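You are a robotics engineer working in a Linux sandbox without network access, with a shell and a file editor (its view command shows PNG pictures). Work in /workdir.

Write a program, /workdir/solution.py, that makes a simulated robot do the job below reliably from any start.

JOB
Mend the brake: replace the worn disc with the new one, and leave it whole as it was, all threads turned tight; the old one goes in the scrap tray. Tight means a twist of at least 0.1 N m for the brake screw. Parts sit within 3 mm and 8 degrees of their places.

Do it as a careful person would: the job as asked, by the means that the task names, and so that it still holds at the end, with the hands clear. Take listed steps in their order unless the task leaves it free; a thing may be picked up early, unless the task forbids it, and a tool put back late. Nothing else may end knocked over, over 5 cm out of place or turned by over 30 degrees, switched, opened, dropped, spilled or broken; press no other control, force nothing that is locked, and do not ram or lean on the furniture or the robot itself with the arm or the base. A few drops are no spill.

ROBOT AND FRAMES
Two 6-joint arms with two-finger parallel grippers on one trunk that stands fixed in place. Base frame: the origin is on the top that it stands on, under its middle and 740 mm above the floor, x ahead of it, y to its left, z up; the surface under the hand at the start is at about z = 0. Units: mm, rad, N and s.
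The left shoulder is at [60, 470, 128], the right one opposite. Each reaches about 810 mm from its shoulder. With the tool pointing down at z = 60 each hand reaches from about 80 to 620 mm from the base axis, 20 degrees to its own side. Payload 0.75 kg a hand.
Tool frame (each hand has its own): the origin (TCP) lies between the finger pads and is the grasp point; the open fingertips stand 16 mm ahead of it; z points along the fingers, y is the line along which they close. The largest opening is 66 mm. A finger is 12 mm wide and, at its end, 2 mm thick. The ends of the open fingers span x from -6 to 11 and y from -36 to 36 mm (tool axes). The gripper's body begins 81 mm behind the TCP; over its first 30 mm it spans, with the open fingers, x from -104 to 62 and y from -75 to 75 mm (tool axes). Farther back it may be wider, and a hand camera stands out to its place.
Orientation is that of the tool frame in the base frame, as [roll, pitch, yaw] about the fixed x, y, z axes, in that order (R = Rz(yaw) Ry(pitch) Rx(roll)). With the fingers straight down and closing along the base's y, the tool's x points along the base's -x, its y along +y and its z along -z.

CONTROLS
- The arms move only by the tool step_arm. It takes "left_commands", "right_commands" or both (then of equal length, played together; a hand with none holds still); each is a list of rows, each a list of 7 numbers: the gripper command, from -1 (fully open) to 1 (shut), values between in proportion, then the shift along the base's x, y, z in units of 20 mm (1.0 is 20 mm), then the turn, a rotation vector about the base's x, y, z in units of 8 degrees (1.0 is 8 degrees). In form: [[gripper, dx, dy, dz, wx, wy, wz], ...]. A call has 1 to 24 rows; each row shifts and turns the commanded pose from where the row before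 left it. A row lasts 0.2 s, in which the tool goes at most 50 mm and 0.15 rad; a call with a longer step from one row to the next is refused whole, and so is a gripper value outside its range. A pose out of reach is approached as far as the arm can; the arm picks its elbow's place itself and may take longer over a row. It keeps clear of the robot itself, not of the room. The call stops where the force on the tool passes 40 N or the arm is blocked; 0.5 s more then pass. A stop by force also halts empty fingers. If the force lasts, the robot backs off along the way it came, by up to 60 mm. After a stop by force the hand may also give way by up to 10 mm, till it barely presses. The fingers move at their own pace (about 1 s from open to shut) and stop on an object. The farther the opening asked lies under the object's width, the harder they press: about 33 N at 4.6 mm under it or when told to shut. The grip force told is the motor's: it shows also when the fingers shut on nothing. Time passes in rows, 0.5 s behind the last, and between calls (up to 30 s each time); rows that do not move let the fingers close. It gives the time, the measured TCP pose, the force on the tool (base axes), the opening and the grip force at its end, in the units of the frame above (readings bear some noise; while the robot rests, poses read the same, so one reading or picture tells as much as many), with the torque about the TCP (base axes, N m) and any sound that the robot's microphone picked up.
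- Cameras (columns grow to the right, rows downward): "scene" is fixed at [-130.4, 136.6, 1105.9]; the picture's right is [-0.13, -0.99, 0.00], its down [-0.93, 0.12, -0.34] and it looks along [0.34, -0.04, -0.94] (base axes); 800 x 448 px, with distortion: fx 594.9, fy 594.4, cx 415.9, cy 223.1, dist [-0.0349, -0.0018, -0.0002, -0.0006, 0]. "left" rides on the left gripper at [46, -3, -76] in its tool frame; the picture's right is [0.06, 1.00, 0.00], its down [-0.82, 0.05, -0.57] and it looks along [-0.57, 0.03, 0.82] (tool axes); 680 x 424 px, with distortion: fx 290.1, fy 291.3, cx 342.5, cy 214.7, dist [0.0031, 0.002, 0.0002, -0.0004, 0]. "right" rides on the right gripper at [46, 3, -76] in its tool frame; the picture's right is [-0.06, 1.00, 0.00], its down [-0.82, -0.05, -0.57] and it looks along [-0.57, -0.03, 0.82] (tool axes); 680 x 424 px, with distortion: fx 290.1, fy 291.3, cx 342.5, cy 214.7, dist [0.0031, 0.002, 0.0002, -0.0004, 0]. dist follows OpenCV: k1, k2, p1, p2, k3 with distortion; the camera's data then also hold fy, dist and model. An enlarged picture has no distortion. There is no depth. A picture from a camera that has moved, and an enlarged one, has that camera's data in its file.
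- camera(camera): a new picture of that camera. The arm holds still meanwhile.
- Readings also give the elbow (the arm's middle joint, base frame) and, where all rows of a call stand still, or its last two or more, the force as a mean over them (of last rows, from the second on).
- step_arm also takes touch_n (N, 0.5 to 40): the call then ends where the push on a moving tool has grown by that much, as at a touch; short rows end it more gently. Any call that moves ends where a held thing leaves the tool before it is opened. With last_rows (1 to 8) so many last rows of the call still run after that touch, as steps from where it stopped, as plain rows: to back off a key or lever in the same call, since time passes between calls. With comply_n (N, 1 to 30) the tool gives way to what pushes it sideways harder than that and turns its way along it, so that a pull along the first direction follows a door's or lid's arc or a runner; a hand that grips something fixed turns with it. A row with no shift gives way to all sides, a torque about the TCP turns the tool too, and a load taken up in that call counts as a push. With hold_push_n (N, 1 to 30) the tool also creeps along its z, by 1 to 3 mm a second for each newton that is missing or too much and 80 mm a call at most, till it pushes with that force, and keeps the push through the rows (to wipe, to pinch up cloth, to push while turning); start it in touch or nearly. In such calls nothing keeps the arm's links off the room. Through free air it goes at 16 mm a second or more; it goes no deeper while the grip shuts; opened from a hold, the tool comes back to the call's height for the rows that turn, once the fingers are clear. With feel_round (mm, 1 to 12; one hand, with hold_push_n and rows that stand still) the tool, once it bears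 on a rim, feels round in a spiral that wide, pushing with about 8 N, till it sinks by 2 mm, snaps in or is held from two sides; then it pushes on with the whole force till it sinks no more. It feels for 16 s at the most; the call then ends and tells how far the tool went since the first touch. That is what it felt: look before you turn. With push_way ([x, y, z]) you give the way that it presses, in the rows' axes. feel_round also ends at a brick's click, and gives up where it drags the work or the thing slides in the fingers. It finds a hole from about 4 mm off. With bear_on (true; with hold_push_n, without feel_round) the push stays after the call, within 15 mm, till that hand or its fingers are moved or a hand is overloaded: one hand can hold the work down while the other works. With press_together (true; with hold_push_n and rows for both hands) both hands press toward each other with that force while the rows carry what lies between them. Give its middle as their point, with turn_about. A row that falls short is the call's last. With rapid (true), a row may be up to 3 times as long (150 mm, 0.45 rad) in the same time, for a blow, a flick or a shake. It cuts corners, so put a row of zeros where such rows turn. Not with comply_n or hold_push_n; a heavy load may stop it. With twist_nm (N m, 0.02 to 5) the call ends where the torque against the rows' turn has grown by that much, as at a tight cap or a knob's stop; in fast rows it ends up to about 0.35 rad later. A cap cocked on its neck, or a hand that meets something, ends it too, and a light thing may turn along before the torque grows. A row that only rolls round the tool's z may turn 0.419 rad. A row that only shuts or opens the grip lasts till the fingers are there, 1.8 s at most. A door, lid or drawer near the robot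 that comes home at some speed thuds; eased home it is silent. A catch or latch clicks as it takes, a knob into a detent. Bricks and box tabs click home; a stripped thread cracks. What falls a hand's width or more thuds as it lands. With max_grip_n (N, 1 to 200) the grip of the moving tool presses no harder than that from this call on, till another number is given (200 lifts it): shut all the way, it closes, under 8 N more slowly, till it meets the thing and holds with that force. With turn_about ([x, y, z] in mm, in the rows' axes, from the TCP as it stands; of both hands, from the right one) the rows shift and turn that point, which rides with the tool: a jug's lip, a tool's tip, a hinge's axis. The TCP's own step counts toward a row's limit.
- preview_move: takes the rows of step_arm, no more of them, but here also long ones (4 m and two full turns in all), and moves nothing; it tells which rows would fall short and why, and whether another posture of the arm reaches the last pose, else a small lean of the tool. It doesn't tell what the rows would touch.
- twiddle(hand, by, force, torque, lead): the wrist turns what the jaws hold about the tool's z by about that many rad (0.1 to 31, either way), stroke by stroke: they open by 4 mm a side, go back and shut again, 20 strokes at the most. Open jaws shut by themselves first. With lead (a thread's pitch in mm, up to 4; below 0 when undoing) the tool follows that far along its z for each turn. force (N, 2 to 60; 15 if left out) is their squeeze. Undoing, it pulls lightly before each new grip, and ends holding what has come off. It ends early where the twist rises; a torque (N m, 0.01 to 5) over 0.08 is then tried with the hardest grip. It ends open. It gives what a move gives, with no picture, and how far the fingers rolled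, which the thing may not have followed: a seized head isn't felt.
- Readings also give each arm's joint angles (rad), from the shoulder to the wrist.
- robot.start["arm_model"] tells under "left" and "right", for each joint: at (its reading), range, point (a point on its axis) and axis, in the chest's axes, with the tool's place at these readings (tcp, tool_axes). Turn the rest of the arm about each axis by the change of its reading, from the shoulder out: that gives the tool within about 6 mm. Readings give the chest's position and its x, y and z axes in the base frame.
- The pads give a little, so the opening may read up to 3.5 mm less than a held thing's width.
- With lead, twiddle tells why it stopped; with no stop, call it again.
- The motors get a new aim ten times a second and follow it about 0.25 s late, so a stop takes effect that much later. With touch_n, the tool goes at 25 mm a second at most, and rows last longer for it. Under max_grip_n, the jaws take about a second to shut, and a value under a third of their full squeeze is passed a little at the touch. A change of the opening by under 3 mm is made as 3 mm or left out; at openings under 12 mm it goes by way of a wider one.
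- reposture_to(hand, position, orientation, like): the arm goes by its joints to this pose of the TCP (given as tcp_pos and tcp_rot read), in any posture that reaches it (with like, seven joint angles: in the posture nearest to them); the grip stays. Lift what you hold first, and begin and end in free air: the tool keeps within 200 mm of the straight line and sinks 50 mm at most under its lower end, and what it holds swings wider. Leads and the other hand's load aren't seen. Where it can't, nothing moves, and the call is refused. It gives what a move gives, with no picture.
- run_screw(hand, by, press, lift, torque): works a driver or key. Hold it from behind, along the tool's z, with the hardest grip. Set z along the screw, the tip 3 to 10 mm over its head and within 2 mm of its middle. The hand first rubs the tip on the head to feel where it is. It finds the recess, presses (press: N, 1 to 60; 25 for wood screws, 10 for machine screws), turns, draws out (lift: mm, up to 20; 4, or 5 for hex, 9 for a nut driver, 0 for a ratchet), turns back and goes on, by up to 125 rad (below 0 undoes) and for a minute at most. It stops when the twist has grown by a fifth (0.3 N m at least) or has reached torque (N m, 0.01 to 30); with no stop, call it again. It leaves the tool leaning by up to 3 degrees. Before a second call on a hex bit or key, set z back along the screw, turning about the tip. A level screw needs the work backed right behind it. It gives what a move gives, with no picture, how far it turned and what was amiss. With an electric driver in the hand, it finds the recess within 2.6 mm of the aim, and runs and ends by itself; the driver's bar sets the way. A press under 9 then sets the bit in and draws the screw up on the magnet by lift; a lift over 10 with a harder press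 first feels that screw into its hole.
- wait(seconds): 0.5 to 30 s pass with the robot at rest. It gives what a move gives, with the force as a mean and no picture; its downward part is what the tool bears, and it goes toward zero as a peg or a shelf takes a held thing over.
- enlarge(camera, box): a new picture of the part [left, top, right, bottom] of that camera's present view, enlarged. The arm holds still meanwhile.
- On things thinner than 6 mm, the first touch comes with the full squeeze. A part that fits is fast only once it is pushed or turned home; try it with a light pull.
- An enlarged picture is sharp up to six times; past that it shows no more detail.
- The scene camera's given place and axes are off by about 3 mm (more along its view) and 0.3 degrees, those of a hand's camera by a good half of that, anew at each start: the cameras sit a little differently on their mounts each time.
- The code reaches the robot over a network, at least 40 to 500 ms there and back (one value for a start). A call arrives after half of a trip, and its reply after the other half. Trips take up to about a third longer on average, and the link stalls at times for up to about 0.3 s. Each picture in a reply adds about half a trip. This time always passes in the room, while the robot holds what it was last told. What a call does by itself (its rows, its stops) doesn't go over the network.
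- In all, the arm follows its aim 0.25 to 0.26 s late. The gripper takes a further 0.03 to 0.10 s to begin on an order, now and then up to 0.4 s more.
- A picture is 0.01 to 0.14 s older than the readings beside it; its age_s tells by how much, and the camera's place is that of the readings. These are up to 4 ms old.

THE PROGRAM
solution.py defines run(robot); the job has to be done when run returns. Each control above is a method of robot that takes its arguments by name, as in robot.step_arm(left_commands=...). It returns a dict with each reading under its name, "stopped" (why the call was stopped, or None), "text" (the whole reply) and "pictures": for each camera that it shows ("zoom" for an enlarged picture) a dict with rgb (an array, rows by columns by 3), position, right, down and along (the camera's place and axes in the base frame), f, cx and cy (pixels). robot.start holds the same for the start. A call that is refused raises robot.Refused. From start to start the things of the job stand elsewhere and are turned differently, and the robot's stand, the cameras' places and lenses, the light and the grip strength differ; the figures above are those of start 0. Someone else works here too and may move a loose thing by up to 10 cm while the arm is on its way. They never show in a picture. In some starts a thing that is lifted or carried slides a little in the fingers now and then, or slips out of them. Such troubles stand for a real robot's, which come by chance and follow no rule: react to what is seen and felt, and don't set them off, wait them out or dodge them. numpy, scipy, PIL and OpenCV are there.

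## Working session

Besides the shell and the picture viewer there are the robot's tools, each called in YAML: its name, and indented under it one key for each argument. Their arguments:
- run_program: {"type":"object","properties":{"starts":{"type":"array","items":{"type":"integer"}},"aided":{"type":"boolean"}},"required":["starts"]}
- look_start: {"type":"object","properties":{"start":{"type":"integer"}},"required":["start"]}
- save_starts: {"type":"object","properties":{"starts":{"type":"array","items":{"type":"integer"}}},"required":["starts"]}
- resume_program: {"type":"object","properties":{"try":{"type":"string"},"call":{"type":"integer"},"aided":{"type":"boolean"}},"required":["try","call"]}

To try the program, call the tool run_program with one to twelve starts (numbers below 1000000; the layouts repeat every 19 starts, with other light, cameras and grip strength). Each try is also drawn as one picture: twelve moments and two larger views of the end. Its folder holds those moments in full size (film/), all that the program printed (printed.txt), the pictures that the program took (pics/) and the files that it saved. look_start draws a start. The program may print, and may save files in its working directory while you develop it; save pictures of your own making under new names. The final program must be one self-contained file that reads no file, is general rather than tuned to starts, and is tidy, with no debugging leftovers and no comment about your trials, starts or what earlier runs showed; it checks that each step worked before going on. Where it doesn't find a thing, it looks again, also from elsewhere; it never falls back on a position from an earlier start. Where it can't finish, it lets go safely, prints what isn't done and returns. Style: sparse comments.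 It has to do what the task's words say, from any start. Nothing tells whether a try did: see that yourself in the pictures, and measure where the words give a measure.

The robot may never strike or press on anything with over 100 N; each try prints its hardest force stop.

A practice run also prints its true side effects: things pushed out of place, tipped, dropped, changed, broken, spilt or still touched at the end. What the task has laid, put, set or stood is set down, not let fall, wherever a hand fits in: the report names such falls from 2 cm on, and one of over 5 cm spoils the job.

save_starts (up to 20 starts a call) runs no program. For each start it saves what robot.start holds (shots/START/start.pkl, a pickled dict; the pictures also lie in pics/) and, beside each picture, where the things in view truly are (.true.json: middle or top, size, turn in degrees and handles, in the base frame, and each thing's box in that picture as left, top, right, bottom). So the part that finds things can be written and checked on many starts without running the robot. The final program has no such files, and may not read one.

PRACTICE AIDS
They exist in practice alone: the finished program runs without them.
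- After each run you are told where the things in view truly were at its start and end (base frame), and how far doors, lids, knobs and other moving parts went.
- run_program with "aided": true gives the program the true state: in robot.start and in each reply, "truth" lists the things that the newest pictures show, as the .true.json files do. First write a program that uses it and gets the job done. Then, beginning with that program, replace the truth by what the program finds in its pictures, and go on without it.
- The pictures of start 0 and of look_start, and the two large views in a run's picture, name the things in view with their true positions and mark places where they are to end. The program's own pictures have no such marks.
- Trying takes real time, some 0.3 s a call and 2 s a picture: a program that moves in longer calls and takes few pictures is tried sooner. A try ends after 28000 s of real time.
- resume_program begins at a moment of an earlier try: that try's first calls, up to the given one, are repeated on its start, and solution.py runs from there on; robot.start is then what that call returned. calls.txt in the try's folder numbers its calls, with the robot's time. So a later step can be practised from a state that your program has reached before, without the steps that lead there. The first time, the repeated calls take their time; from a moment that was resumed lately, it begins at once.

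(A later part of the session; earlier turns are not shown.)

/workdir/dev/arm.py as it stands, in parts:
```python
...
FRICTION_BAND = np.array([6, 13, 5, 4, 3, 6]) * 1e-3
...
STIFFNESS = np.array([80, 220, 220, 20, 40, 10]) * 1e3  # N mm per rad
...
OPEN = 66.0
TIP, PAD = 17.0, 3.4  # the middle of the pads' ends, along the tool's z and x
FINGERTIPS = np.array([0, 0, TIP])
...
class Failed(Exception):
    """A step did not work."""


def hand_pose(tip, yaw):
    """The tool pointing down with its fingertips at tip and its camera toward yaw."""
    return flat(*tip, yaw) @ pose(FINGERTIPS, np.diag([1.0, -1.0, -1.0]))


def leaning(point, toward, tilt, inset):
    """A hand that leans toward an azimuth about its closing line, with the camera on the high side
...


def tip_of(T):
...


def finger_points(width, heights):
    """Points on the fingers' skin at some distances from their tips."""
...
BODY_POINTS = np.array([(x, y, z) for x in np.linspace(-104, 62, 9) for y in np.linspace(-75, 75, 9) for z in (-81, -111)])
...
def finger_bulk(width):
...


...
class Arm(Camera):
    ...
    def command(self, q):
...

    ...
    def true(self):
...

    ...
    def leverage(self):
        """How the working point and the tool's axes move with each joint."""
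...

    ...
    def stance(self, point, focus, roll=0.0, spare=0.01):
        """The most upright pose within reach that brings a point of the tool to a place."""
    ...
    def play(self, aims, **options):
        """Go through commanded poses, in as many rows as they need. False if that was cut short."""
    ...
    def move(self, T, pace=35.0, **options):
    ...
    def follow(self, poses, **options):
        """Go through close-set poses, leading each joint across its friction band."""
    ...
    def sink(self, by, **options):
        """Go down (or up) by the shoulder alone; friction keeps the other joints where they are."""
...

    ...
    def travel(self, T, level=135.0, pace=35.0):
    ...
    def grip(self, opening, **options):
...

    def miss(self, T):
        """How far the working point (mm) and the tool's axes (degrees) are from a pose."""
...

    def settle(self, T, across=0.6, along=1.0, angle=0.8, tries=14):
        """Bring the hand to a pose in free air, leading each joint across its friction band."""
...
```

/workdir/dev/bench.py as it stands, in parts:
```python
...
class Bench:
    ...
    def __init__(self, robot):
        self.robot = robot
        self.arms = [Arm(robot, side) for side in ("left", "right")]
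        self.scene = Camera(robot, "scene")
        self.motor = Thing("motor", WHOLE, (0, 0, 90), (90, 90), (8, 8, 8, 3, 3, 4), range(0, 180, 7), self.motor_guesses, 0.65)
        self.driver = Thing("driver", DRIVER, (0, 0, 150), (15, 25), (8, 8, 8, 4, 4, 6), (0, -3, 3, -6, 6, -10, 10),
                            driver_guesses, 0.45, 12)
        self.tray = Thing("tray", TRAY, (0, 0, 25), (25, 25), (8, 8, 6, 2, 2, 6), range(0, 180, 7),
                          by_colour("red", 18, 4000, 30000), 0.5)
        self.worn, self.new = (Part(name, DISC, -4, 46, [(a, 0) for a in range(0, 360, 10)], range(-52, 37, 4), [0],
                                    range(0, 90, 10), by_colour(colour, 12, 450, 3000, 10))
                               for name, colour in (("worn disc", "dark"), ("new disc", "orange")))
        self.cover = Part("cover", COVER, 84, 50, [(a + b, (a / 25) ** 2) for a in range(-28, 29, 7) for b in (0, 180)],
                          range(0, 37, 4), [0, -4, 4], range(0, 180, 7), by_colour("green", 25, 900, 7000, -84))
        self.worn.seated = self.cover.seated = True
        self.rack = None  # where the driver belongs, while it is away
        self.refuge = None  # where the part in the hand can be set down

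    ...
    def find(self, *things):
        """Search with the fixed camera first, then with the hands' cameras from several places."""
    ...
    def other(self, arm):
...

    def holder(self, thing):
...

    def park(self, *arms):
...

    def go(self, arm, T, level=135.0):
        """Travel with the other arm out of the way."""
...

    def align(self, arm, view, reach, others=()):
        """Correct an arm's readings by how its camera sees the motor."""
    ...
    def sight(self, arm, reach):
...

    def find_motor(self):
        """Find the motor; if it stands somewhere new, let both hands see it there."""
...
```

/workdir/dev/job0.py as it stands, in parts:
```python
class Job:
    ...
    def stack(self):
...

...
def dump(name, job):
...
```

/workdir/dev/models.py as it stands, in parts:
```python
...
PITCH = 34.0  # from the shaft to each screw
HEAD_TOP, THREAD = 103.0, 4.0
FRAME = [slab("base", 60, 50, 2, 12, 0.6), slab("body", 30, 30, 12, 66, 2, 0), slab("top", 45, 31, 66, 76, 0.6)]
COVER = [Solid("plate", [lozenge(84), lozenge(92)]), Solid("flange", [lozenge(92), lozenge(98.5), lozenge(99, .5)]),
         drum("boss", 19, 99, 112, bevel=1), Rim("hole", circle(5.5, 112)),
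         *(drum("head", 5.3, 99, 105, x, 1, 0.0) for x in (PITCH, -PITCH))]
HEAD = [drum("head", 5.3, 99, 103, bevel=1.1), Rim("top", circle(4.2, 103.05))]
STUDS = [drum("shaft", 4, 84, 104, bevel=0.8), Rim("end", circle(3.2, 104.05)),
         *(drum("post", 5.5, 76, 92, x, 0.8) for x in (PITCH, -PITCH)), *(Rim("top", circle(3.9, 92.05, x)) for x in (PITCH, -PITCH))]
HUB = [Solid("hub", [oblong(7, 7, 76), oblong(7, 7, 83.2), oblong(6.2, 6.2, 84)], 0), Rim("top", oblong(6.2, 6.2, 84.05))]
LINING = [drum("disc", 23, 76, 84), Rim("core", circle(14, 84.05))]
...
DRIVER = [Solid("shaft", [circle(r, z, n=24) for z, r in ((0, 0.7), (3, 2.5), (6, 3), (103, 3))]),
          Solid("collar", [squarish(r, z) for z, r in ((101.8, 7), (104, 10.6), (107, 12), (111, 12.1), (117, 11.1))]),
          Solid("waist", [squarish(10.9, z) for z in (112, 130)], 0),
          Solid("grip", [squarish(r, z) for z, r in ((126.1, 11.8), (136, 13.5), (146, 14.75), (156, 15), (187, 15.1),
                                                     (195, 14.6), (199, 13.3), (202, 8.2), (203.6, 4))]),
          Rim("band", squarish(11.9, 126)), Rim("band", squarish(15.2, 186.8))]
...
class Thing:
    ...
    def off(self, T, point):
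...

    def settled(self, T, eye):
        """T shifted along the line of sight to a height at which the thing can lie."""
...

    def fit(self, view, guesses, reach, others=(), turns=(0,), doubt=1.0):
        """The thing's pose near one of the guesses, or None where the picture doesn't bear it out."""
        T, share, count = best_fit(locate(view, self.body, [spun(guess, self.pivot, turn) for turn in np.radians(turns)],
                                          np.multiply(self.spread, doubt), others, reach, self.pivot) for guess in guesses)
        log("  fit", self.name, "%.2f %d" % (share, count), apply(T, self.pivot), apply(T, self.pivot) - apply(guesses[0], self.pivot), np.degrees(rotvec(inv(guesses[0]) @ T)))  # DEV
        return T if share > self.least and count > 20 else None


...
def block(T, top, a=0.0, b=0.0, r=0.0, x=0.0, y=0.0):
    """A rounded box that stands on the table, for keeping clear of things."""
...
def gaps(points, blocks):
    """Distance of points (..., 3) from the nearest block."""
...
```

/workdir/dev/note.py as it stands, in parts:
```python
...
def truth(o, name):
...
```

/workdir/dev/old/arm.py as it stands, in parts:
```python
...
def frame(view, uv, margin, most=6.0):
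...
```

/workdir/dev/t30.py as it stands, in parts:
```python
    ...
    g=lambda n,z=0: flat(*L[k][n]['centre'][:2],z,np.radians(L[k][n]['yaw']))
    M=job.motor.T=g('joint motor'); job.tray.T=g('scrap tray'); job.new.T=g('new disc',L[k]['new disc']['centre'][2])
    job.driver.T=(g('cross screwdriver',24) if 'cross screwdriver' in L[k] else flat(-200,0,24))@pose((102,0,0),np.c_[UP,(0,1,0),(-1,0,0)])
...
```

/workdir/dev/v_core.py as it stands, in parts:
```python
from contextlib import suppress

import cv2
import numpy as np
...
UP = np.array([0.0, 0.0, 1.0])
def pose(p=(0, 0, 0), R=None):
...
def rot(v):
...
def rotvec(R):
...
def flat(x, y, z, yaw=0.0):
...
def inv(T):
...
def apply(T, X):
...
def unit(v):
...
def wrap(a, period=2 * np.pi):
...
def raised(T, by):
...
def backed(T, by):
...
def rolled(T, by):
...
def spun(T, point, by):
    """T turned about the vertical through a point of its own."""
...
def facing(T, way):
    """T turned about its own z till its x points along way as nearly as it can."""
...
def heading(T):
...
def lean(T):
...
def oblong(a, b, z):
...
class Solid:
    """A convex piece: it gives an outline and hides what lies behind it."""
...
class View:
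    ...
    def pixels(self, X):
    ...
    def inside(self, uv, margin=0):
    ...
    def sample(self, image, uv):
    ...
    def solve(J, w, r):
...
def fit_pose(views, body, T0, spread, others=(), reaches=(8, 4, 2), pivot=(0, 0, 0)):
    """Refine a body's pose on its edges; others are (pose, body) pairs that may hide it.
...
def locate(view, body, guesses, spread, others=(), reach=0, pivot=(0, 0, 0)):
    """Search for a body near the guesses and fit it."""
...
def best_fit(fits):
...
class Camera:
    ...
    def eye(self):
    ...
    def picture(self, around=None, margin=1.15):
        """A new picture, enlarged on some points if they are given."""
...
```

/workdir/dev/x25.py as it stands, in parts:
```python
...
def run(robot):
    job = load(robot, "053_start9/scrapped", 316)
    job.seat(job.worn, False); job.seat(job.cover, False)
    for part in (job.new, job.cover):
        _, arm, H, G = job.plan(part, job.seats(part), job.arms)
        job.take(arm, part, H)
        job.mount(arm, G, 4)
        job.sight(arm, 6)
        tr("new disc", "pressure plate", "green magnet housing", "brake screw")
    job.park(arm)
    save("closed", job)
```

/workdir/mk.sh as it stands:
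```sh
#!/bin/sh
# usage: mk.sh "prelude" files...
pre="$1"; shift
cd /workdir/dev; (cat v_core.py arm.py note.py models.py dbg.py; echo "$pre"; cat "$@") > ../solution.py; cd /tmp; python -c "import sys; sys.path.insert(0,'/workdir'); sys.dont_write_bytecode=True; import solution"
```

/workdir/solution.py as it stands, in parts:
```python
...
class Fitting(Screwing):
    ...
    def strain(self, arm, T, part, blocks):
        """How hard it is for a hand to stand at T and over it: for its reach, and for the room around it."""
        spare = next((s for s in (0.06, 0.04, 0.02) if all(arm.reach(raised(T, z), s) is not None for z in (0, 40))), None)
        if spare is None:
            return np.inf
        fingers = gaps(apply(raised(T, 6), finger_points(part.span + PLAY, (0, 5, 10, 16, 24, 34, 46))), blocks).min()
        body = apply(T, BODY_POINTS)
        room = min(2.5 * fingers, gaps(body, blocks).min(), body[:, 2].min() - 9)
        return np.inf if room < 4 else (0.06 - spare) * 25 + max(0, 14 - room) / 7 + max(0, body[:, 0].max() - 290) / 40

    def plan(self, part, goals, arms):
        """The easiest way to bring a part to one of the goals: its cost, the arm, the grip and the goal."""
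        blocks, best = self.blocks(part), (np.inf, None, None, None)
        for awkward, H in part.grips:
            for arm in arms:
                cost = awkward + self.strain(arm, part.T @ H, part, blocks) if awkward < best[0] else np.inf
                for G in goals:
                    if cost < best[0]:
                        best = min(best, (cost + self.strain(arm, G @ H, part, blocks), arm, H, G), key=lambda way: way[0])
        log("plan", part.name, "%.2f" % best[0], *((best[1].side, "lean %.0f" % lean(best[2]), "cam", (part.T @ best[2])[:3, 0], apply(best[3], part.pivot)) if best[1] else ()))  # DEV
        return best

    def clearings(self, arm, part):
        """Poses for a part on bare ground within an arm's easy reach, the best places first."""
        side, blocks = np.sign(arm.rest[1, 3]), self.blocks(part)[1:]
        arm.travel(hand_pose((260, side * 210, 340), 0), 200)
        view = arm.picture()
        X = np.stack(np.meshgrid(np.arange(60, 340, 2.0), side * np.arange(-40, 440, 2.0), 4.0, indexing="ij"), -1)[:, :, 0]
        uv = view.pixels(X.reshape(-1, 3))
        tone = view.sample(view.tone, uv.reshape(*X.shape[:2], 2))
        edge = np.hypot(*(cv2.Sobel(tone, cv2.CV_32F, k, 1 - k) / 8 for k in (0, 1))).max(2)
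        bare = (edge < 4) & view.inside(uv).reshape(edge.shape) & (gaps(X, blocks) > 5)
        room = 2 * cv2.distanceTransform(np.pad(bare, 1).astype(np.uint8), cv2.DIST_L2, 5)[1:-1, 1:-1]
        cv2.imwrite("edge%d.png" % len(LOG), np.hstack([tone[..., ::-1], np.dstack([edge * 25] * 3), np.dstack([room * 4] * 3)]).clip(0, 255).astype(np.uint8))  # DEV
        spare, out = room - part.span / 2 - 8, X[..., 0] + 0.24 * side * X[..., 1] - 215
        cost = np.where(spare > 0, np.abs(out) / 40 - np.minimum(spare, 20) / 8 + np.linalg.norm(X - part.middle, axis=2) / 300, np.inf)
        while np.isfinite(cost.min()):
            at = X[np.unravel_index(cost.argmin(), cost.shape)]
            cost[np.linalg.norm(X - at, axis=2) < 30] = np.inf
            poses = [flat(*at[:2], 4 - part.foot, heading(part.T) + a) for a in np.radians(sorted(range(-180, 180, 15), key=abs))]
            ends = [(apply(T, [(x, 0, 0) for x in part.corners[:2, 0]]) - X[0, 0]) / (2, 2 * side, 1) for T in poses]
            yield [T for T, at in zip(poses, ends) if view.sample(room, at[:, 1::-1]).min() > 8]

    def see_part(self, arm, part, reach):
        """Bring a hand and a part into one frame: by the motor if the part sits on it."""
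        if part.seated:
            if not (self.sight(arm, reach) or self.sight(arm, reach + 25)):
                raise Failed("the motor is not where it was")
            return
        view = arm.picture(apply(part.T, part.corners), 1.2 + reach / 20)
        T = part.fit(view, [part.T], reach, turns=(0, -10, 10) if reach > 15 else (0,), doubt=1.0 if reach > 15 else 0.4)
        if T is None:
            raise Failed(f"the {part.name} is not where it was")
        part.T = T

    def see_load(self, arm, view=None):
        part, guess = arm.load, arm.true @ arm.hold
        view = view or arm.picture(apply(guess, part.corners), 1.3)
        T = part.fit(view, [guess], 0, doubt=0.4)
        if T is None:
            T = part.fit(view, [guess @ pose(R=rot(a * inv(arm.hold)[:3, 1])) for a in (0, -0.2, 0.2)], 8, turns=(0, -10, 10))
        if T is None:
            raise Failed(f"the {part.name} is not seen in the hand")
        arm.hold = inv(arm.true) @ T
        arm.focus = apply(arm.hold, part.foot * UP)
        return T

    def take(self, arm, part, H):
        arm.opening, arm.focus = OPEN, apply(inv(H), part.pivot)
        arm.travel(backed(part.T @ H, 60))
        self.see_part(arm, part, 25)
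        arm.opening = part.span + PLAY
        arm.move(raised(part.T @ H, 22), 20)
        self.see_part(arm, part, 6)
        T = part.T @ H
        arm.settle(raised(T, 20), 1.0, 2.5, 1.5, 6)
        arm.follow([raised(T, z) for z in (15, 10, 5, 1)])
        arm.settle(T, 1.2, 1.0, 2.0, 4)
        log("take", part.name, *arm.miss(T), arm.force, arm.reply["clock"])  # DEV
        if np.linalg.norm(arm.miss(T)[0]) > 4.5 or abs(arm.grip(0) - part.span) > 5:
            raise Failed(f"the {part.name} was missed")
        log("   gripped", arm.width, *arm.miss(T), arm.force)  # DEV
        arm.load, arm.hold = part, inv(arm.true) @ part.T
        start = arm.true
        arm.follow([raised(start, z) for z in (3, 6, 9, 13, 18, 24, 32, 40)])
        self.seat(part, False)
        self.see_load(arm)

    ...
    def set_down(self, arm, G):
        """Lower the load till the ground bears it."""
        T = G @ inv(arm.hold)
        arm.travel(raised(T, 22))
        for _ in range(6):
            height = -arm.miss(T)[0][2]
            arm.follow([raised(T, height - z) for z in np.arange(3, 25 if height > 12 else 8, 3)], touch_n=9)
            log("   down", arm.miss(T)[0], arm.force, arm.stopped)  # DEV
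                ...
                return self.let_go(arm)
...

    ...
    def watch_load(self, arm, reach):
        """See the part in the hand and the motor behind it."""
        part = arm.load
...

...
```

```bash
cd /workdir; cat > dev/screws.py <<'EOF'


# ---------------------------------------------------------------- the driver

ACROSS, ALONG = 119.0, 114.5  # where the two grips lie on the handle


def crosswise(depth, back=0.0, side=0.0):
    """A hand across the driver's waist, its fingertips depth past the axis, in the driver's frame."""
    R = rot((0, -back, 0)) @ np.c_[UP, (0, 1, 0), (-1, 0, 0)]
    return flat(0, 0, 0, side) @ pose((-depth, 0, ACROSS) - R @ (PAD, 0, TIP), R)


def room_beside(side):
    """The opening and depth with which the lower finger of a leaning hand clears the board and its rails."""
    sin, cos = np.sin(abs(side)), np.cos(side)
    opening = 35 - 5 * sin
    outer = opening / 2 + 1.65
    board = (14.5 - outer * sin) / cos
    rail = 11 * cos - 20.5 * sin + (20.5 * cos + 11 * sin - outer) / 0.45
    return opening, min(10.0, board, rail)


def lengthwise(turn):
    """A hand that holds the driver from behind, its fingertips against the collar."""
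    return flat(0, 0, 0, turn) @ pose((-PAD, 0, ALONG + TIP), np.diag([1.0, -1.0, -1.0]))


def from_behind(arm):
    return arm.hold[2, 2] < -0.7


def askew(arm):
    """Whether a driver held from behind has worked its way toward the pads' edge, or tilted."""
    return abs(apply(arm.hold, ALONG * UP)[0] - PAD) > 6 or lean(arm.hold) > 9


def swayed(D, widest):
    return [spun(D, (0, 0, 150), turn) for turn in np.radians(sorted(range(-widest, widest + 1, 3), key=abs))]


class Passing(Bench):
    """One hand picks the driver up across its waist; the other takes it over from behind, to turn it."""

    def see_driver(self, arm, D, reach=0, slide=0, holder=None, views=None):
        """The driver's pose near D. Its bands look alike from behind, so fits start all along it."""
        views, pivot, fits = views or [arm.picture()], self.driver.pivot, []
        fingers = [Solid("finger", [apply(inv(holder.hold), f.points)], 0) for f in finger_bulk(holder.width)] if holder else []
        for reach, widest, rolls in ((reach, 9 * (reach > 15), [0]), (reach + 8, 9, [0, -22, 22, 45]), (reach + 20, 18, [0, 45])):
            near = locate(views[0], DRIVER + fingers, swayed(D, widest), self.driver.spread, (), reach, pivot)[0] if reach else D
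            fits += [fit_pose(views, DRIVER, rolled(backed(near, z), roll), (3, 3, 4, 2, 2, 6), [(near, fingers)], (12, 6, 3, 2), pivot)
                     for z in np.arange(-slide, slide + 1, 3) for roll in np.radians(rolls)]
            T, share, count = best_fit(fits)
            if share > 0.8:
                break
        log("  driver %.2f %d" % (share, count), len(fits), apply(inv(arm.true) @ T, [(0, 0, 0), (0, 0, ALONG)]).ravel(), "roll %.0f" % np.degrees(heading(inv(D) @ T)), "w", arm.width, arm.reply["clock"])  # DEV
        if share < 0.55 or count < 20:
            raise Failed("the driver is not where it should be")
        if holder:
            holder.hold = rolled(holder.hold, heading(inv(D) @ T))
        return T

    def check_hold(self, arm, slide=0, views=None):
        """See how the driver sits in the hand. From behind, the opening tells best how far it stands out."""
        views = views or [arm.picture()]
        D = self.see_driver(arm, arm.true @ arm.hold, 0, slide, None, views)
        if from_behind(arm):
            out = (inv(arm.true) @ D)[2, 3] - ALONG - TIP
            D = backed(D, np.clip(out, -0.5, 1 + 1.2 * max(0, arm.width - 22.4)) - out)
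            D = fit_pose(views, DRIVER, D, (3, 3, 0.03, 2, 2, 1), (), (10, 5, 3, 2), self.driver.pivot)[0]
            log("    held", apply(inv(arm.true) @ D, [(0, 0, 0), (0, 0, ALONG)]).ravel(), "roll %.0f" % np.degrees(wrap(heading(inv(arm.true) @ D), np.pi / 2)))  # DEV
        arm.hold = inv(arm.true) @ D
        return D

    def grip_driver(self, arm, D, H, opening, holder=None):
        """Close a hand across the driver from 70 mm off, looking on the way."""
        up = D[:3, 0]
        D = holder.true @ holder.hold if holder else D
        for back, reach, within in ((30, 25, 2.0), (5, 8, 1.0), (0, None, 1.0)):
            D = D if reach is None else self.see_driver(arm, D, reach, 0, holder)
            T = facing(D, up) @ H
            arm.opening = opening
            if back:
                arm.move(backed(T, back + 2), 20)
            arm.settle(backed(T, back), within, 1.5 * within, 2.5, 6 if back else 3)
        log("  gripping", *arm.miss(T), arm.force)  # DEV
        if np.linalg.norm(arm.miss(T)[0]) > 5 or not 19 < arm.grip(0) < 31:
            raise Failed("the driver was missed")
        arm.load, arm.hold = self.driver, inv(arm.true) @ D
        return facing(D, up)

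    def pick_driver(self):
        D = facing(self.driver.T, UP)
        choices = [(abs(side) + 1.5 * back + 4 * (0.07 - spare) + np.linalg.norm(arm.rest[:3, 3] - D[:3, 3]) / 1000
                    - bool(self.rack and self.rack[0] is arm), arm, back, side)
                   for arm in self.arms for back in np.radians([0, 15, 30]) for side in np.radians(np.arange(-54, 55, 2))
                   for spare in (0.07, 0.02)
                   if all(arm.reach(backed(D @ crosswise(room_beside(side)[1], back, side), by), spare) is not None for by in (0, 70))]
        if not choices:
            raise Failed("the driver is out of reach")
        _, arm, back, side = min(choices, key=lambda c: c[0])
        opening, depth = room_beside(side)
        H = crosswise(depth, back, side)
        log("pick", arm.side, np.degrees([back, side]), opening, depth)  # DEV
        arm.opening, arm.focus = OPEN, FINGERTIPS
        self.go(arm, backed(D @ H, 70))
        D = self.grip_driver(arm, D, H, opening)
        self.rack = self.rack or (arm, D, back, side, arm.offset)
        arm.move(raised(arm.true, 40), 15)
        self.check_hold(arm)
        return arm

    def meeting(self, giver):
        """Where the driver is passed, with its x toward one arm and its handle toward the other; and that other's grip."""
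        side = np.sign(giver.rest[1, 3])
        x, z = unit(np.array([[0, side, 1.0], [0, -side, 1.0]]))
        P = pose(np.array([235, 0, 260]) - 140 * z, np.c_[x, np.cross(z, x), z])
        return P, max((lengthwise(turn) for turn in (np.pi / 2, -np.pi / 2)), key=lambda K: (P @ K)[0, 0])

    def pass_on(self, giver):
        taker = self.other(giver)
        P, K = self.meeting(giver)
        self.go(giver, P @ inv(facing(giver.hold, -UP)))
        D, toward, views = self.check_hold(giver), -giver.true[:3, 2], []
        taker.opening, taker.focus = 50, FINGERTIPS
        taker.travel(facing(D, toward) @ K @ pose((22, 0, -130)), 250)
        for back, reach, within in ((85, 25, 2.0), (30, 8, 1.2), (3, 0, 1.0), (0, 0, 0.7), (-1, 0, 0.7), (-2, 0, 0.7)):
            views = [taker.picture()] + views[:1] * (back < 30)
            D = self.see_driver(taker, D, reach, 9, giver, views)
            T = backed(facing(D, toward) @ K, back)
            if back > 0:
                taker.move(backed(T, 3), 20)
            taker.settle(T, within, 1.5 * within, 1.5 * within, 6)
            taker.opening = 42
            if back <= 0 and np.linalg.norm(taker.miss(T)[0]) < 3:
                log("  taking", *taker.miss(T), "roll %.0f" % np.degrees(wrap(heading(inv(taker.true) @ D), np.pi / 2)))  # DEV
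                if 19 < taker.grip(0) < 26.5 - back:
                    break
                taker.grip(42)
        else:
            raise Failed("the driver was not taken over")
        taker.load, taker.hold, giver.load = self.driver, inv(taker.true) @ D, None
        giver.grip(48)
        giver.move(backed(giver.true, 55), 20)
        giver.travel(giver.rest, 200)
        self.check_hold(taker, 6)
        return taker

    def pass_back(self, holder):
        arm = self.other(holder)
        _, _, back, side, _ = self.rack
        (P, K), H = self.meeting(arm), crosswise(room_beside(side)[1], back)
        holder.focus = FINGERTIPS
        self.go(holder, P @ K)
        D = facing(self.check_hold(holder), (holder.true @ inv(K))[:3, 0])
        arm.opening, arm.focus = 48, FINGERTIPS
        arm.travel(backed(D @ H, 70), 220)
        self.grip_driver(arm, D, H, 38, holder)
        holder.load = None
        holder.grip(44)
        holder.move(backed(holder.true, 115), 25)
        holder.travel(holder.rest, 250)
        self.check_hold(arm)
        return arm

    def fetch_driver(self):
        """Gives the arm that holds the driver ready for turning."""
        arm = self.holder(self.driver) or self.pick_driver()
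        if from_behind(arm) and askew(arm):
            arm = self.pass_back(arm)
        return arm if from_behind(arm) else self.pass_on(arm)

    def return_driver(self):
        if not self.rack:
            return
        arm = self.holder(self.driver) or self.pick_driver()
        arm = self.pass_back(arm) if from_behind(arm) else arm
        picker, D, back, side, offset = self.rack
        opening, depth = room_beside(side)
        T = D @ inv(facing(arm.hold, inv(crosswise(depth, back, side))[:3, 0]))
        arm.offset = offset if arm is picker else arm.offset
        self.go(arm, raised(T, 25))
        arm.settle(raised(T, 12), 1.5, 3, 1.5, 6)
        arm.follow([raised(T, z) for z in (8, 4, 0, -3)])
        log("  laid", *arm.miss(T), arm.force)  # DEV
        arm.load, self.driver.T = None, D
        arm.grip(opening)
        arm.move(backed(arm.true, 45), 15)
        self.driver.T = self.see_driver(arm, D, 10)
        if self.driver.off(D, self.driver.middle) > 25:
            raise Failed("the driver did not stay in its place")
        self.rack = None
        self.park(arm)


# ---------------------------------------------------------------- the screws

ROLL = 2.9  # the wrist's travel either way in a stroke
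PRESS = 15.0
TIGHT = 0.14  # N m, with a margin over what the job asks
GAIN = 0.7  # how far a stroke moves a screw


class Screwing(Passing):
    def head(self, end, rise=0.0):
        return apply(self.motor.T, (end * PITCH, 0, HEAD_TOP + np.clip(rise, 0, THREAD)))

    def watch_tip(self, arm, reach, slide=0):
        """See the driver in the hand and the motor behind it."""
        marks = np.vstack([apply(self.motor.T, oblong(55, 45, 76)), apply(arm.true @ arm.hold, (0, 0, 30))])
        close = arm.picture(marks, 1.1 + reach / 60)
        D = self.check_hold(arm, slide, [close, arm.picture()] if slide else [close])
        arm.focus = arm.hold[:3, 3]
        self.align(arm, close, reach, [(D, DRIVER)])

    def tip_from(self, arm, point):
        return apply(arm.true, arm.focus) - point

    def set_on(self, head, way):
        arm = self.fetch_driver()
        arm.focus = arm.hold[:3, 3]
        self.go(arm, arm.stance(head + 26 * UP, arm.focus, -way * ROLL), 122)
        self.watch_tip(arm, 25, 3)
        arm.move(arm.stance(head + 10 * UP, arm.focus, -way * ROLL))
        return arm

    def stroke(self, arm, head, way, gently=False):
        """Lower the bit by the shoulder alone, bring the wrist's axis over it, press, turn, draw out and turn back.

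        Tells whether the bit stayed on the screw, and whether the screw held against the turn."""
        height = np.clip(self.tip_from(arm, head)[2], 5.5, 8)
        arm.settle(arm.stance(head + height * UP, arm.focus, arm.spin * arm.q[5]), 0.9, 2.5, 2.0, 6)
        log("hover tip", self.tip_from(arm, head), "lean %.1f" % lean(arm.true), arm.reply["clock"], arm.bias * 1000)  # DEV
        J, free, height = arm.leverage[:3], arm.q + arm.bias, self.tip_from(arm, head)[2]
        lift, push = np.eye(6)[1] / J[2, 1], J.T @ arm.true[:3, 2] / STIFFNESS
        shift = np.r_[np.linalg.solve(J[:, :3], arm.true[:3, :2] @ arm.focus[:2]), 0, 0, 0]
        touch = free - np.sign(lift) * FRICTION_BAND - (height + 2.5) * lift + 3 * push
        arm.play([arm.command(q) for q in ((free + touch) / 2, touch, touch)])
        log("   touch", self.tip_from(arm, head), arm.force)  # DEV
        x, y, z = self.tip_from(arm, head)
        on, held, last = np.hypot(x, y) < 3 and -6.5 < z < 4.5, False, way * arm.spin * ROLL
        if on:
            firm = touch + np.where(lift, PRESS - np.clip(arm.force[2], 2, 20), PRESS - 5) * push
            firm += shift + FRICTION_BAND * np.clip(shift / 0.004, -1, 1) * (lift == 0)
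            rolls = (np.linspace(arm.q[5], -0.1 * last, 22) if gently else
                     np.interp(np.arange(1, 18), (0, 7, 17), (arm.q[5], -0.37 * last, last)))
            arm.play([arm.command(q) for q in [firm] * 2 + [np.r_[firm[:5], r] for r in rolls]], **{"twist_nm": TIGHT} if way > 0 else {})
            on = self.tip_from(arm, head)[2] > z - 5
            held = on and "torque" in (arm.stopped or "")
            log("TURNED tip", self.tip_from(arm, head), "F", arm.force, "tw %.2f" % arm.twist, "q6 %.2f" % arm.q[5], "w", arm.width, on, held, arm.reply["clock"])  # DEV
        clear = max(2.5, self.tip_from(arm, head)[2] + 5)
        up = np.r_[free[:5], arm.q[5] - 0.06 * np.sign(last)] + np.sign(lift) * FRICTION_BAND + (clear + 2 - height) * lift
        for _ in range(4):
            arm.play([arm.command(up)] * 2)
            if self.tip_from(arm, head)[2] > clear:
                break
            up += 3 * lift
        arm.play([arm.command(np.r_[up[:5], r]) for r in np.linspace(up[5], -last, 2 + int(abs(up[5] + last) / 0.41))[1:]])
        return on, held

    def turn(self, end, rise, way, count):
        """Give a screw so many good strokes; True as soon as it holds against two in a row."""
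        arm, held, made = self.set_on(self.head(end, rise), way), False, 0
        for _ in range(count + 5):
            head = self.head(end, rise - way * GAIN * made)
            self.watch_tip(arm, 4)
            log("      truth", true_screw(head))  # DEV
            if askew(arm):
                arm = self.set_on(head, way)
                self.watch_tip(arm, 4)
            on, again = self.stroke(arm, head, way, held)
            if held and again:
                return True
            held, made = again or held and not on, made + (on and not held and not again)
            if made >= count and not held:
                return False
        raise Failed("the bit does not stay on a screw")

    def rise(self, end):
        """How far a screw's head stands over its seat, seen from aside."""
        arm, M = self.holder(self.driver), self.motor.T
        away = unit((arm.points[0] - self.head(end)) * (1, 1, 0))
        arm.travel(arm.stance(self.head(end) + 28 * UP + 125 * away, arm.focus, np.sign(arm.spin * arm.q[5]) * np.pi / 2, 0.05), 122)
        view = self.align(arm, arm.picture(apply(M, oblong(50, 36, 90)), 1.45), 21, [(arm.true @ arm.hold, DRIVER)])
        T, share, count = best_fit(fit_pose([view], HEAD, M @ flat(end * PITCH, 0, z), (0.2, 0.2, 2, 0.3, 0.3, 0.1), [(M, COVER[:3])],
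                                            (6, 3, 2), (0, 0, HEAD_TOP)) for z in np.arange(0, 4.6, 0.75))
        log("RISE", apply(inv(M) @ T, (0, 0, 103)) - (end * PITCH, 0, 103), "%.2f" % share, count, true_screw(self.head(end)), arm.reply["clock"])  # DEV
        return T[2, 3]

    def undo(self, end, rise):
        for _ in range(6):
            self.turn(end, rise, -1, int(np.clip((THREAD + 0.9 - rise) / GAIN, 1, 5) + 0.5))
            if rise > 2.6:
                return
            rise = self.rise(end)
        raise Failed("a screw does not come undone")

    def tighten(self, end, rise):
        for _ in range(5):
            held = self.turn(end, rise, 1, int(rise / GAIN) + 3)
            rise = self.rise(end)
            if held and rise < 1.0:
                return
            if held:
                self.turn(end, rise, -1, 3)
        raise Failed("a screw does not get tight")
EOF
cat > dev/parts.py <<'EOF'


# ---------------------------------------------------------------- the parts

PLAY = 12.0  # how much wider than a part the fingers open
SHAFT_TOP, SNUG = 104.0, 8.0  # a part's last SNUG mm are a close fit


class Fitting(Screwing):
    def seats(self, part):
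        M = self.motor.T
        return [M] if part is self.cover else [M @ flat(0, 0, 80, k * np.pi / 2) for k in range(4)]

    def seat(self, part, seated):
        part.seated = seated
        disc = LINING if self.worn.seated or self.new.seated else HUB
        self.motor.body = FRAME + disc + (COVER if self.cover.seated else STUDS)

    def where(self, part):
        return self.seats(part)[0] if part.seated else part.T

    def blocks(self, moving):
        M, S, D = self.motor.T, self.tray.T, self.driver.T
        found = [block(M, 0, 900, 900), block(np.eye(4), 75, r=52), block(np.eye(4), 600, r=32),
                 block(M, 12, 60, 50), block(M, 76, 45, 31), block(M, 112, r=5),
                 *(block(M, 92, r=5.5, x=x) for x in (PITCH, -PITCH)),
                 *(block(S, 30, 2, 55, x=x) for x in (63, -63)), *(block(S, 30, 65, 2, y=y) for y in (53, -53)),
                 block(facing(D, UP) @ pose((0, 0, 102), np.c_[UP, (0, -1, 0), (1, 0, 0)]), 15 if self.holder(self.driver) else 40, 88, r=16)]
        for part in (self.cover, self.worn, self.new):
            if part is not moving:
                T = self.where(part)
                found.append(block(T, apply(T, part.corners)[:, 2].max(), 19 * (part is self.cover), r=part.span / 2))
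        return found

    def strain(self, arm, T, part, blocks):
        """How hard it is for a hand to stand at T and over it: for its reach, and for the room around it."""
        spare = next((s for s in (0.06, 0.04, 0.02) if all(arm.reach(raised(T, z), s) is not None for z in (0, 40))), None)
        if spare is None:
            return np.inf
        fingers = gaps(apply(raised(T, 6), finger_points(part.span + PLAY, (0, 5, 10, 16, 24, 34, 46))), blocks).min()
        body = apply(T, BODY_POINTS)
        room = min(2.5 * fingers, gaps(body, blocks).min(), body[:, 2].min() - 9)
        return np.inf if room < 4 else (0.06 - spare) * 25 + max(0, 14 - room) / 7 + max(0, body[:, 0].max() - 290) / 40

    def plan(self, part, goals):
        """The easiest way to bring a part to one of the goals: its cost, the arm, the grip and the goal."""
        blocks, start, best = self.blocks(part), self.where(part), (np.inf, None, None, None)
        for awkward, H in part.grips:
            for arm in self.arms:
                cost = awkward + self.strain(arm, start @ H, part, blocks) if awkward < best[0] and not arm.load else np.inf
                for G in goals:
                    if cost < best[0]:
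                        best = min(best, (cost + self.strain(arm, G @ H, part, blocks), arm, H, G), key=lambda way: way[0])
        log("plan", part.name, "%.2f" % best[0], *((best[1].side, "lean %.0f" % lean(best[2]), "cam", (start @ best[2])[:3, 0], apply(best[3], part.pivot)) if best[1] else ()))  # DEV
        return best

    def clearings(self, arm, part):
        """Poses for a part on bare ground within an arm's easy reach, the best places first."""
        side, blocks, start = np.sign(arm.rest[1, 3]), self.blocks(part)[1:], self.where(part)
        arm.opening = OPEN
        self.go(arm, hand_pose((260, side * 210, 340), 0), 200)
        view = arm.picture()
        X = np.stack(np.meshgrid(np.arange(60, 340, 2.0), side * np.arange(-40, 440, 2.0), 4.0, indexing="ij"), -1)[:, :, 0]
        uv = view.pixels(X.reshape(-1, 3))
        tone = view.sample(view.tone, uv.reshape(*X.shape[:2], 2))
        edge = np.hypot(*(cv2.Sobel(tone, cv2.CV_32F, k, 1 - k) / 8 for k in (0, 1))).max(2)
        bare = (edge < 4) & view.inside(uv).reshape(edge.shape) & (gaps(X, blocks) > 5)
        room = 2 * cv2.distanceTransform(np.pad(bare, 1).astype(np.uint8), cv2.DIST_L2, 5)[1:-1, 1:-1]
        cv2.imwrite("edge%d.png" % len(LOG), np.hstack([tone[..., ::-1], np.dstack([edge * 25] * 3), np.dstack([room * 4] * 3)]).clip(0, 255).astype(np.uint8))  # DEV
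        spare, out = room - part.span / 2 - 8, X[..., 0] + 0.24 * side * X[..., 1] - 215
        cost = np.abs(out) / 40 - np.minimum(spare, 20) / 8 + np.linalg.norm(X - apply(start, part.pivot), axis=2) / 300
        cost[spare <= 0] = np.inf
        while np.isfinite(cost.min()):
            at = X[np.unravel_index(cost.argmin(), cost.shape)]
            cost[np.linalg.norm(X - at, axis=2) < 30] = np.inf
            poses = [flat(*at[:2], 4 - part.foot, heading(start) + a) for a in np.radians(sorted(range(-180, 180, 15), key=abs))]
            ends = [(apply(T, [(x, 0, 0) for x in part.corners[:2, 0]]) - X[0, 0]) / (2, 2 * side, 1) for T in poses]
            yield [T for T, at in zip(poses, ends) if view.sample(room, at[:, 1::-1]).min() > 8]

    def see_part(self, arm, part, reach):
        """Bring a hand and a part into one frame: by the motor if the part sits on it."""
        if part.seated:
            return self.sight(arm, reach)
        view = arm.picture(apply(part.T, part.corners), 1.2 + reach / 20)
        T = part.fit(view, [part.T], reach, turns=(0, -10, 10) if reach > 15 else (0,), doubt=1.0 if reach > 15 else 0.4)
        if T is None:
            raise Failed(f"the {part.name} is not where it was")
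        part.T = T

    def see_load(self, arm, view=None):
        part, guess = arm.load, arm.true @ arm.hold
        view = view or arm.picture(apply(guess, part.corners), 1.3)
        T = part.fit(view, [guess], 0, doubt=0.4, least=0.8)
        if T is None:
            hinge = pose(part.pivot)
            swings = [guess @ hinge @ pose(R=rot(a * inv(arm.hold)[:3, 1])) @ inv(hinge) for a in (0, -0.2, 0.2)]
            T = part.fit(view, swings, 8, turns=(0, -10, 10))
        if T is None:
            raise Failed(f"the {part.name} is not seen in the hand")
        arm.hold = inv(arm.true) @ T
        arm.focus = apply(arm.hold, part.foot * UP)
        return T

    def take(self, part, goals):
        """Pick a part up so that it can be brought to one of the goals. Gives the arm and that goal."""
        for _ in range(3):
            cost, arm, H, G = self.plan(part, goals)
            if arm is None:
                raise Failed(f"the {part.name} is out of reach")
            before = self.where(part)
            arm.opening, arm.focus = OPEN, apply(inv(H), part.pivot)
            self.go(arm, backed(before @ H, 60))
            self.see_part(arm, part, 25)
            start = self.where(part)
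            if lean(inv(before) @ start) < 5 and self.strain(arm, start @ H, part, self.blocks(part)) < cost + 1:
                break
        arm.opening = part.span + PLAY
        arm.move(raised(start @ H, 20), 20)
        self.see_part(arm, part, 5)
        start = self.where(part)
        T = start @ H
        arm.settle(raised(T, 18), 1.2, 3.0, 1.5, 4)
        arm.follow([raised(T, z) for z in (14, 10, 6)])
        arm.settle(raised(T, 4), 1.0, 2.0, 2.0, 5)
        arm.sink(-arm.miss(T)[0][2])
        log("take", part.name, *arm.miss(T), arm.force, arm.reply["clock"])  # DEV
        if np.linalg.norm(arm.miss(T)[0]) > 4.5 or abs(arm.grip(0) - part.span) > 5:
            raise Failed(f"the {part.name} was missed")
        log("   gripped", arm.width, *arm.miss(T), arm.force)  # DEV
        T = arm.true
        if part.seated and not arm.follow([raised(T, z) for z in (3, 6, 9, 12)], touch_n=16):
            arm.move(T)
            raise Stuck(f"the {part.name} does not come off")
        log("   lifted", *arm.miss(T), arm.force)  # DEV
        arm.load, arm.hold = part, inv(T) @ start
        self.refuge = start if G[2, 3] + part.foot > 50 else G
        arm.follow([raised(T, z) for z in (3, 6, 9, 13, 18, 24, 32, 40)[4 * part.seated:]])
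        self.seat(part, False)
        part.T = self.see_load(arm)
        return arm, G

    def let_go(self, arm):
        part, arm.load = arm.load, None
        part.T, T = arm.true @ arm.hold, arm.true
        arm.grip(part.span + PLAY)
        arm.follow([raised(T, z) for z in (5, 12, 22, 40)])

    def set_down(self, arm, G):
        """Lower the load till the ground bears it."""
        part, T = arm.load, G @ inv(arm.hold)
        self.go(arm, raised(T, 22))
        for _ in range(6):
            height = -arm.miss(T)[0][2]
            arm.follow([raised(T, height - z) for z in np.arange(3, 25 if height > 12 else 8, 3)], touch_n=9)
            log("   down", arm.miss(T)[0], arm.force, arm.stopped)  # DEV
            if height + arm.miss(T)[0][2] < 1.5 and height < 16:
                self.let_go(arm)
                return self.see_part(arm, part, 10)
        raise Failed(f"the {part.name} was not set down")

    def put_aside(self, part):
        arm = self.plan(part, [self.where(part)])[1]
        for goals in islice(self.clearings(arm, part), 6) if arm else ():
            if self.plan(part, goals)[1]:
                return self.set_down(*self.take(part, goals))
        raise Failed(f"the {part.name} can't be put aside")

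    def scrap(self, part):
        arm, G = self.take(part, [self.tray.T @ flat(0, 0, 8, a) for a in np.radians(range(0, 360, 20))])
        self.go(arm, raised(G @ inv(arm.hold), 110))
        view, before = arm.picture(), self.tray.T
        T = self.tray.fit(view, [before], 30, [(self.see_load(arm, view), part.body)], (0, -8, 8))
        if T is None:
            self.park(arm)
            self.find(self.tray)
        else:
            self.tray.T = self.tray.settled(T, view.T[:3, 3])
        self.refuge = pose((self.tray.T - before)[:3, 3] * (1, 1, 0)) @ G
        self.set_down(arm, self.refuge)

    def scrapped(self, part):
        x, y, z = apply(inv(self.tray.T), part.middle)
        return not part.seated and abs(x) < 48 and abs(y) < 38 and z < 20

    def watch_load(self, arm, reach):
        """See the part in the hand and the motor behind it."""
        part = arm.load
        marks = np.vstack([apply(self.motor.T, oblong(55, 45, 60)), apply(arm.true @ arm.hold, part.corners)])
        view = arm.picture(marks, 1.05 + reach / 80)
        self.align(arm, view, reach, [(self.see_load(arm, view), part.body)])

    def thread(self, arm, G, entry):
        """Lower the load past a height at which it may catch."""
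        def over(z):
            return raised(G @ inv(arm.hold), z)

        for _ in range(3):
            hold = arm.hold
            for across in (0.6, 0.35):
                self.watch_load(arm, 4)
                arm.settle(over(entry + 4), across, 1.5, 2 * across, 10)
            log("hover", *arm.miss(over(0)), arm.reply["clock"])  # DEV
            arm.sink(-arm.miss(over(entry - 5))[0][2])
            self.watch_load(arm, 4)
            log("   sunk", *arm.miss(over(0)), arm.force)  # DEV
            if lean(inv(hold) @ arm.hold) > 6:
                break
            if arm.miss(over(entry - 2.2))[0][2] > 0:
                return
            arm.sink(-8)
        raise Failed(f"the {arm.load.name} does not go on")

    def mount(self, part):
        if self.plan(part, self.seats(part))[0] > 3.5:
            self.put_aside(part)
        arm, G = self.take(part, self.seats(part))
        tall, T = SHAFT_TOP - G[2, 3] - part.foot, G @ inv(arm.hold)
        self.go(arm, min((raised(T @ pose((0, y, 0)), tall + 30) for y in (-75, 75)),
                         key=lambda P: np.linalg.norm(P[:3, 3] - arm.rest[:3, 3])))
        self.watch_load(arm, 25)
        arm.move(raised(G @ inv(arm.hold), tall + 24), 25)
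        arm.settle(raised(G @ inv(arm.hold), tall + 12), 1.5, 3, 2, 3)
        self.thread(arm, G, tall)
        if tall - 5 > SNUG + 8:
            arm.follow([raised(G @ inv(arm.hold), z) for z in np.linspace(tall - 8, SNUG + 6, 3)])
        self.thread(arm, G, SNUG)
        arm.sink(2.5 - arm.miss(G @ inv(arm.hold))[0][2])
        self.watch_load(arm, 4)
        d, a = arm.miss(G @ inv(arm.hold))
        log("   seated", d, a, arm.force)  # DEV
        if np.linalg.norm(d) > 3 or np.abs(a).max() > 6:
            raise Failed(f"the {part.name} does not reach its seat")
        self.let_go(arm)
        self.seat(part, True)
        view = self.sight(arm, 6)
        T = part.fit(view, [G], 0, doubt=0.3)
        log("   left", None if T is None else (apply(inv(G) @ T, part.pivot) - part.pivot, np.degrees(rotvec(inv(G) @ T))), [(t["name"][:5], t["centre"], t["yaw"], t["tilt"]) for t in TRUTH[0].get("truth", []) if t["name"] in ("joint motor", "new disc", "pressure plate", "green magnet housing", "brake screw") and "centre" in t])  # DEV
        if T is None or part.off(T, apply(G, part.pivot)) > 3:
            self.seat(part, False)
            raise Failed(f"the {part.name} did not stay on its seat")
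EOF
cat > dev/job.py <<'EOF'


# ---------------------------------------------------------------- the job


class Job(Fitting):
    def __init__(self, robot):
        super().__init__(robot)
        self.begun, self.finished = set(), set()  # of the screws: (end, way)
        self.steps = [("finding the things", self.survey),
                      ("undoing the screws", self.loosen),
                      ("laying the driver down", self.clear_hands),
                      ("taking the cover off", self.open),
                      ("putting the worn disc in the scrap tray", self.discard),
                      ("fitting the new disc", lambda: self.mount(self.new)),
                      ("putting the cover back", lambda: self.mount(self.cover)),
                      ("tightening the screws", self.fasten),
                      ("putting the driver back", self.return_driver)]

    def loosen(self):
        for end in (1, -1):
            if (end, -1) not in self.finished:
                self.fetch_driver()
                rise = self.rise(end) if (end, -1) in self.begun else 0.0
                self.begun.add((end, -1))
                self.undo(end, rise)
                self.finished.add((end, -1))

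    def clear_hands(self):
        """A new disc that lies awkwardly is moved first, while the driver is not in the way."""
        if self.holder(self.driver) and 1.5 < self.plan(self.new, [self.new.T])[0] < np.inf:
            self.put_aside(self.new)
        self.return_driver()

    def open(self):
        if self.cover.seated:
            self.put_aside(self.cover)

    def discard(self):
        if self.worn.seated or not self.scrapped(self.worn):
            self.scrap(self.worn)
        if not self.scrapped(self.worn):
            raise Failed("the worn disc is not in the tray")

    def fasten(self):
        """The first screw is only started, so that the cover can still shift for the second."""
        self.fetch_driver()
        if not self.begun & {(1, 1)}:
            self.begun.add((1, 1))
            self.turn(1, THREAD, 1, 3)
        for end in (-1, 1):
            if (end, 1) not in self.finished:
                rise = self.rise(end) if (end, 1) in self.begun else THREAD
                self.begun.add((end, 1))
                self.tighten(end, rise)
                self.finished.add((end, 1))

    def withdraw(self):
        """Get the hands out of whatever they were at, set a held part down and park."""
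        for arm in sorted(self.arms, key=lambda arm: arm.load is not None):
            with suppress(Failed, self.robot.Refused):
                if isinstance(arm.load, Part):
                    self.set_down(arm, self.refuge)
                elif not arm.load and np.linalg.norm(arm.tip - tip_of(arm.rest)) > 40:
                    arm.grip(min(OPEN, max(arm.opening, arm.width + 10)))
                    arm.move(next((T for T in (backed(arm.true, by) for by in (115, 50, 20)) if arm.reach(T) is not None), arm.true), 20)
            with suppress(Failed, self.robot.Refused):
                self.park(arm)

    def look_again(self):
        self.find_motor()
        loose = [part for part in (self.cover, self.worn, self.new) if not part.seated] + [self.driver, self.tray]
        for thing in loose:
            if not self.holder(thing):
                with suppress(Failed):
                    self.find(thing)

    def work(self):
        """Go through the steps; gives those that are left undone."""
        at, failures = 0, [0] * len(self.steps)
        while at < len(self.steps):
            name, step = self.steps[at]
            try:
                step()
                at += 1
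                save("step%d" % at, self)  # DEV
            except (Failed, self.robot.Refused) as trouble:
                print(f"{name}: {trouble}")
                log("TROUBLE", name, trouble, max(a.reply["clock"] for a in self.arms)); traceback.print_exc(file=LOGF)  # DEV
                if STOP[0]: raise  # DEV
                failures[at] += 1
                if failures[at] > 3:
                    break
                if isinstance(trouble, Stuck) and self.cover.seated:
                    at, self.finished = 1, set()
                self.withdraw()
                if at:
                    with suppress(Failed, self.robot.Refused):
                        self.look_again()
        return [name for name, _ in self.steps[at:]]

    def give_up(self):
        self.withdraw()
        with suppress(Failed, self.robot.Refused):
            self.return_driver()
        for arm in self.arms:
            with suppress(Failed, self.robot.Refused):
                if arm.load:
                    self.abandon(arm)
        self.withdraw()

    def abandon(self, arm):
        """Lower whatever is still held till it touches, and open."""
        T = leaning(np.array([230, 0.6 * arm.rest[1, 3], 0]), np.pi, np.radians(40 * (arm.hold[2, 3] > 60)), 0)
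        T = raised(T, 30 - apply(T @ arm.hold, arm.load.corners)[:, 2].min())
        self.go(arm, T)
        arm.follow([raised(T, -z) for z in range(4, 48, 4)], touch_n=12)
        arm.load = None
        arm.grip(OPEN)


def run(robot):
    robot = Spy(robot)  # DEV
    job = Job(robot)
    left = job.work()
    if left:
        job.give_up()
    print("Not done: " + "; ".join(left) if left else "The brake is mended.")
EOF
python - <<'EOF'
def sub(path, old, new, count=1):
    s = open(path).read()
    assert old in s, (path, old)
    open(path, 'w').write(s.replace(old, new, count))
sub('dev/v_core.py', "from contextlib import suppress\n", "from contextlib import suppress\nfrom itertools import islice\n")
sub('dev/arm.py', '''    """A step did not work."""
''', '''    """A step did not work."""


class Stuck(Failed):
    """A part is still fastened."""
''')
sub('dev/models.py', "turns=(0,), doubt=1.0):", "turns=(0,), doubt=1.0, least=None):")
sub('dev/models.py', "return T if share > self.least and count > 20 else None", "return T if share > (least or self.least) and count > 20 else None")
EOF
cat > dev/dbg.py <<'EOF'


import traceback
STOP = [False]
LOGF = open("log.txt", "w")
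def log(*a): print(*a, file=LOGF, flush=True)
def true_screw(S):
    s = [t for t in truth(TRUTH[0], "brake screw") if np.linalg.norm(t["centre"][:2] - S[:2]) < 25] if "truth" in TRUTH[0] else []
    return (s[0]["centre"], s[0]["yaw"], s[0].get("tilt")) if s else None
TRUTH = [None]
class Spy:
    def __init__(self, robot): self.r = robot; self.start = robot.start; TRUTH[0] = robot.start; self.Refused = robot.Refused
    @property
    def _n(self): return self.r._n
    def __getattr__(self, k):
        f = getattr(self.r, k)
        def g(*a, **kw):
            o = f(*a, **kw)
            if o.get("truth"): TRUTH[0] = o
            return o
        return g

SKIP = ("robot", "reply", "lens", "load", "guesses", "body")
def things_of(job): return {k: v for k, v in job.__dict__.items() if isinstance(v, Thing)}
def save(name, job):
    state = {k: v for k, v in job.__dict__.items() if k not in ("robot", "arms", "scene", "steps") and not isinstance(v, Thing)}
    if state["rack"]: state["rack"] = (job.arms.index(state["rack"][0]),) + state["rack"][1:]
    arms = [({k: v for k, v in a.__dict__.items() if k not in SKIP}, [k for k, v in things_of(job).items() if v is a.load]) for a in job.arms]
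    start = {k: v for k, v in job.robot.start.items()}
    pickle.dump((state, arms, {k: (v.T, getattr(v, "seated", None)) for k, v in things_of(job).items()}, start), open(name + ".pkl", "wb"))
    print("saved", name, "at", job.robot._n - 1 + BASE[0], "t", max(a.reply["clock"] for a in job.arms))
    log("saved", name, "at", job.robot._n - 1 + BASE[0], "t", max(a.reply["clock"] for a in job.arms))
BASE = [0]
def load(robot, path, call=0):
    state, arms, things, start = pickle.load(open("/workdir/runs/" + path + ".pkl", "rb")); BASE[0] = call
    now = robot.start; robot = Spy(robot); robot.start = start
    job = Job(robot); job.__dict__.update(state)
    if job.rack: job.rack = (job.arms[job.rack[0]],) + job.rack[1:]
    for k, T in things.items():
        getattr(job, k).T = T[0] if isinstance(T, tuple) else T
        if isinstance(T, tuple) and T[1] is not None: job.seat(getattr(job, k), T[1])
    for a, (d, held) in zip(job.arms, arms):
        a.__dict__.update(d); a.reply = now; a.load = getattr(job, held[0]) if held else None
        if a.side + "_tcp_pos" in now: a.take(now)
    return job
EOF
cat dev/t30.py; sed -i 's/at, failures = 0, \[0\]/at, failures = FIRST[0], [0]/' dev/job.py; sed -i 's/^STOP = \[False\]/STOP = [False]; FIRST = [0]/' dev/dbg.py; ./mk.sh "" bench.py screws.py parts.py job.py && echo ok
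```

```text
import sys, pickle, time, os; os.chdir('/tmp'); sys.path.insert(0,'/workdir'); sys.dont_write_bytecode=True
import solution as S
from solution import *
S.log=print
L=pickle.load(open('/workdir/dev/layouts.pkl','rb'))
class R: pass
for k in sorted(L):
    r=R(); r.start=pickle.load(open(f'/workdir/shots/{k}/start.pkl','rb'))
    if k==0: job=Job(r)
    g=lambda n,z=0: flat(*L[k][n]['centre'][:2],z,np.radians(L[k][n]['yaw']))
    M=job.motor.T=g('joint motor'); job.tray.T=g('scrap tray'); job.new.T=g('new disc',L[k]['new disc']['centre'][2])
    job.driver.T=(g('cross screwdriver',24) if 'cross screwdriver' in L[k] else flat(-200,0,24))@pose((102,0,0),np.c_[UP,(0,1,0),(-1,0,0)])
    job.cover.T,job.worn.T=M,job.seats(job.worn)[0]
    job.worn.seated=job.cover.seated=True
    print('--',k); t=time.time()
    job.plan(job.cover,[M],job.arms)
    job.cover.seated=False; job.cover.T=flat(-300,0,-84)
    job.plan(job.worn,[job.tray.T@flat(0,0,8,a) for a in np.radians(range(0,360,20))],job.arms)
    job.worn.seated=False; job.worn.T=job.tray.T
    job.plan(job.new,job.seats(job.new),job.arms)
    job.plan(job.new,[job.new.T],job.arms)
    print('   %.1fs'%(time.time()-t))
ok
```

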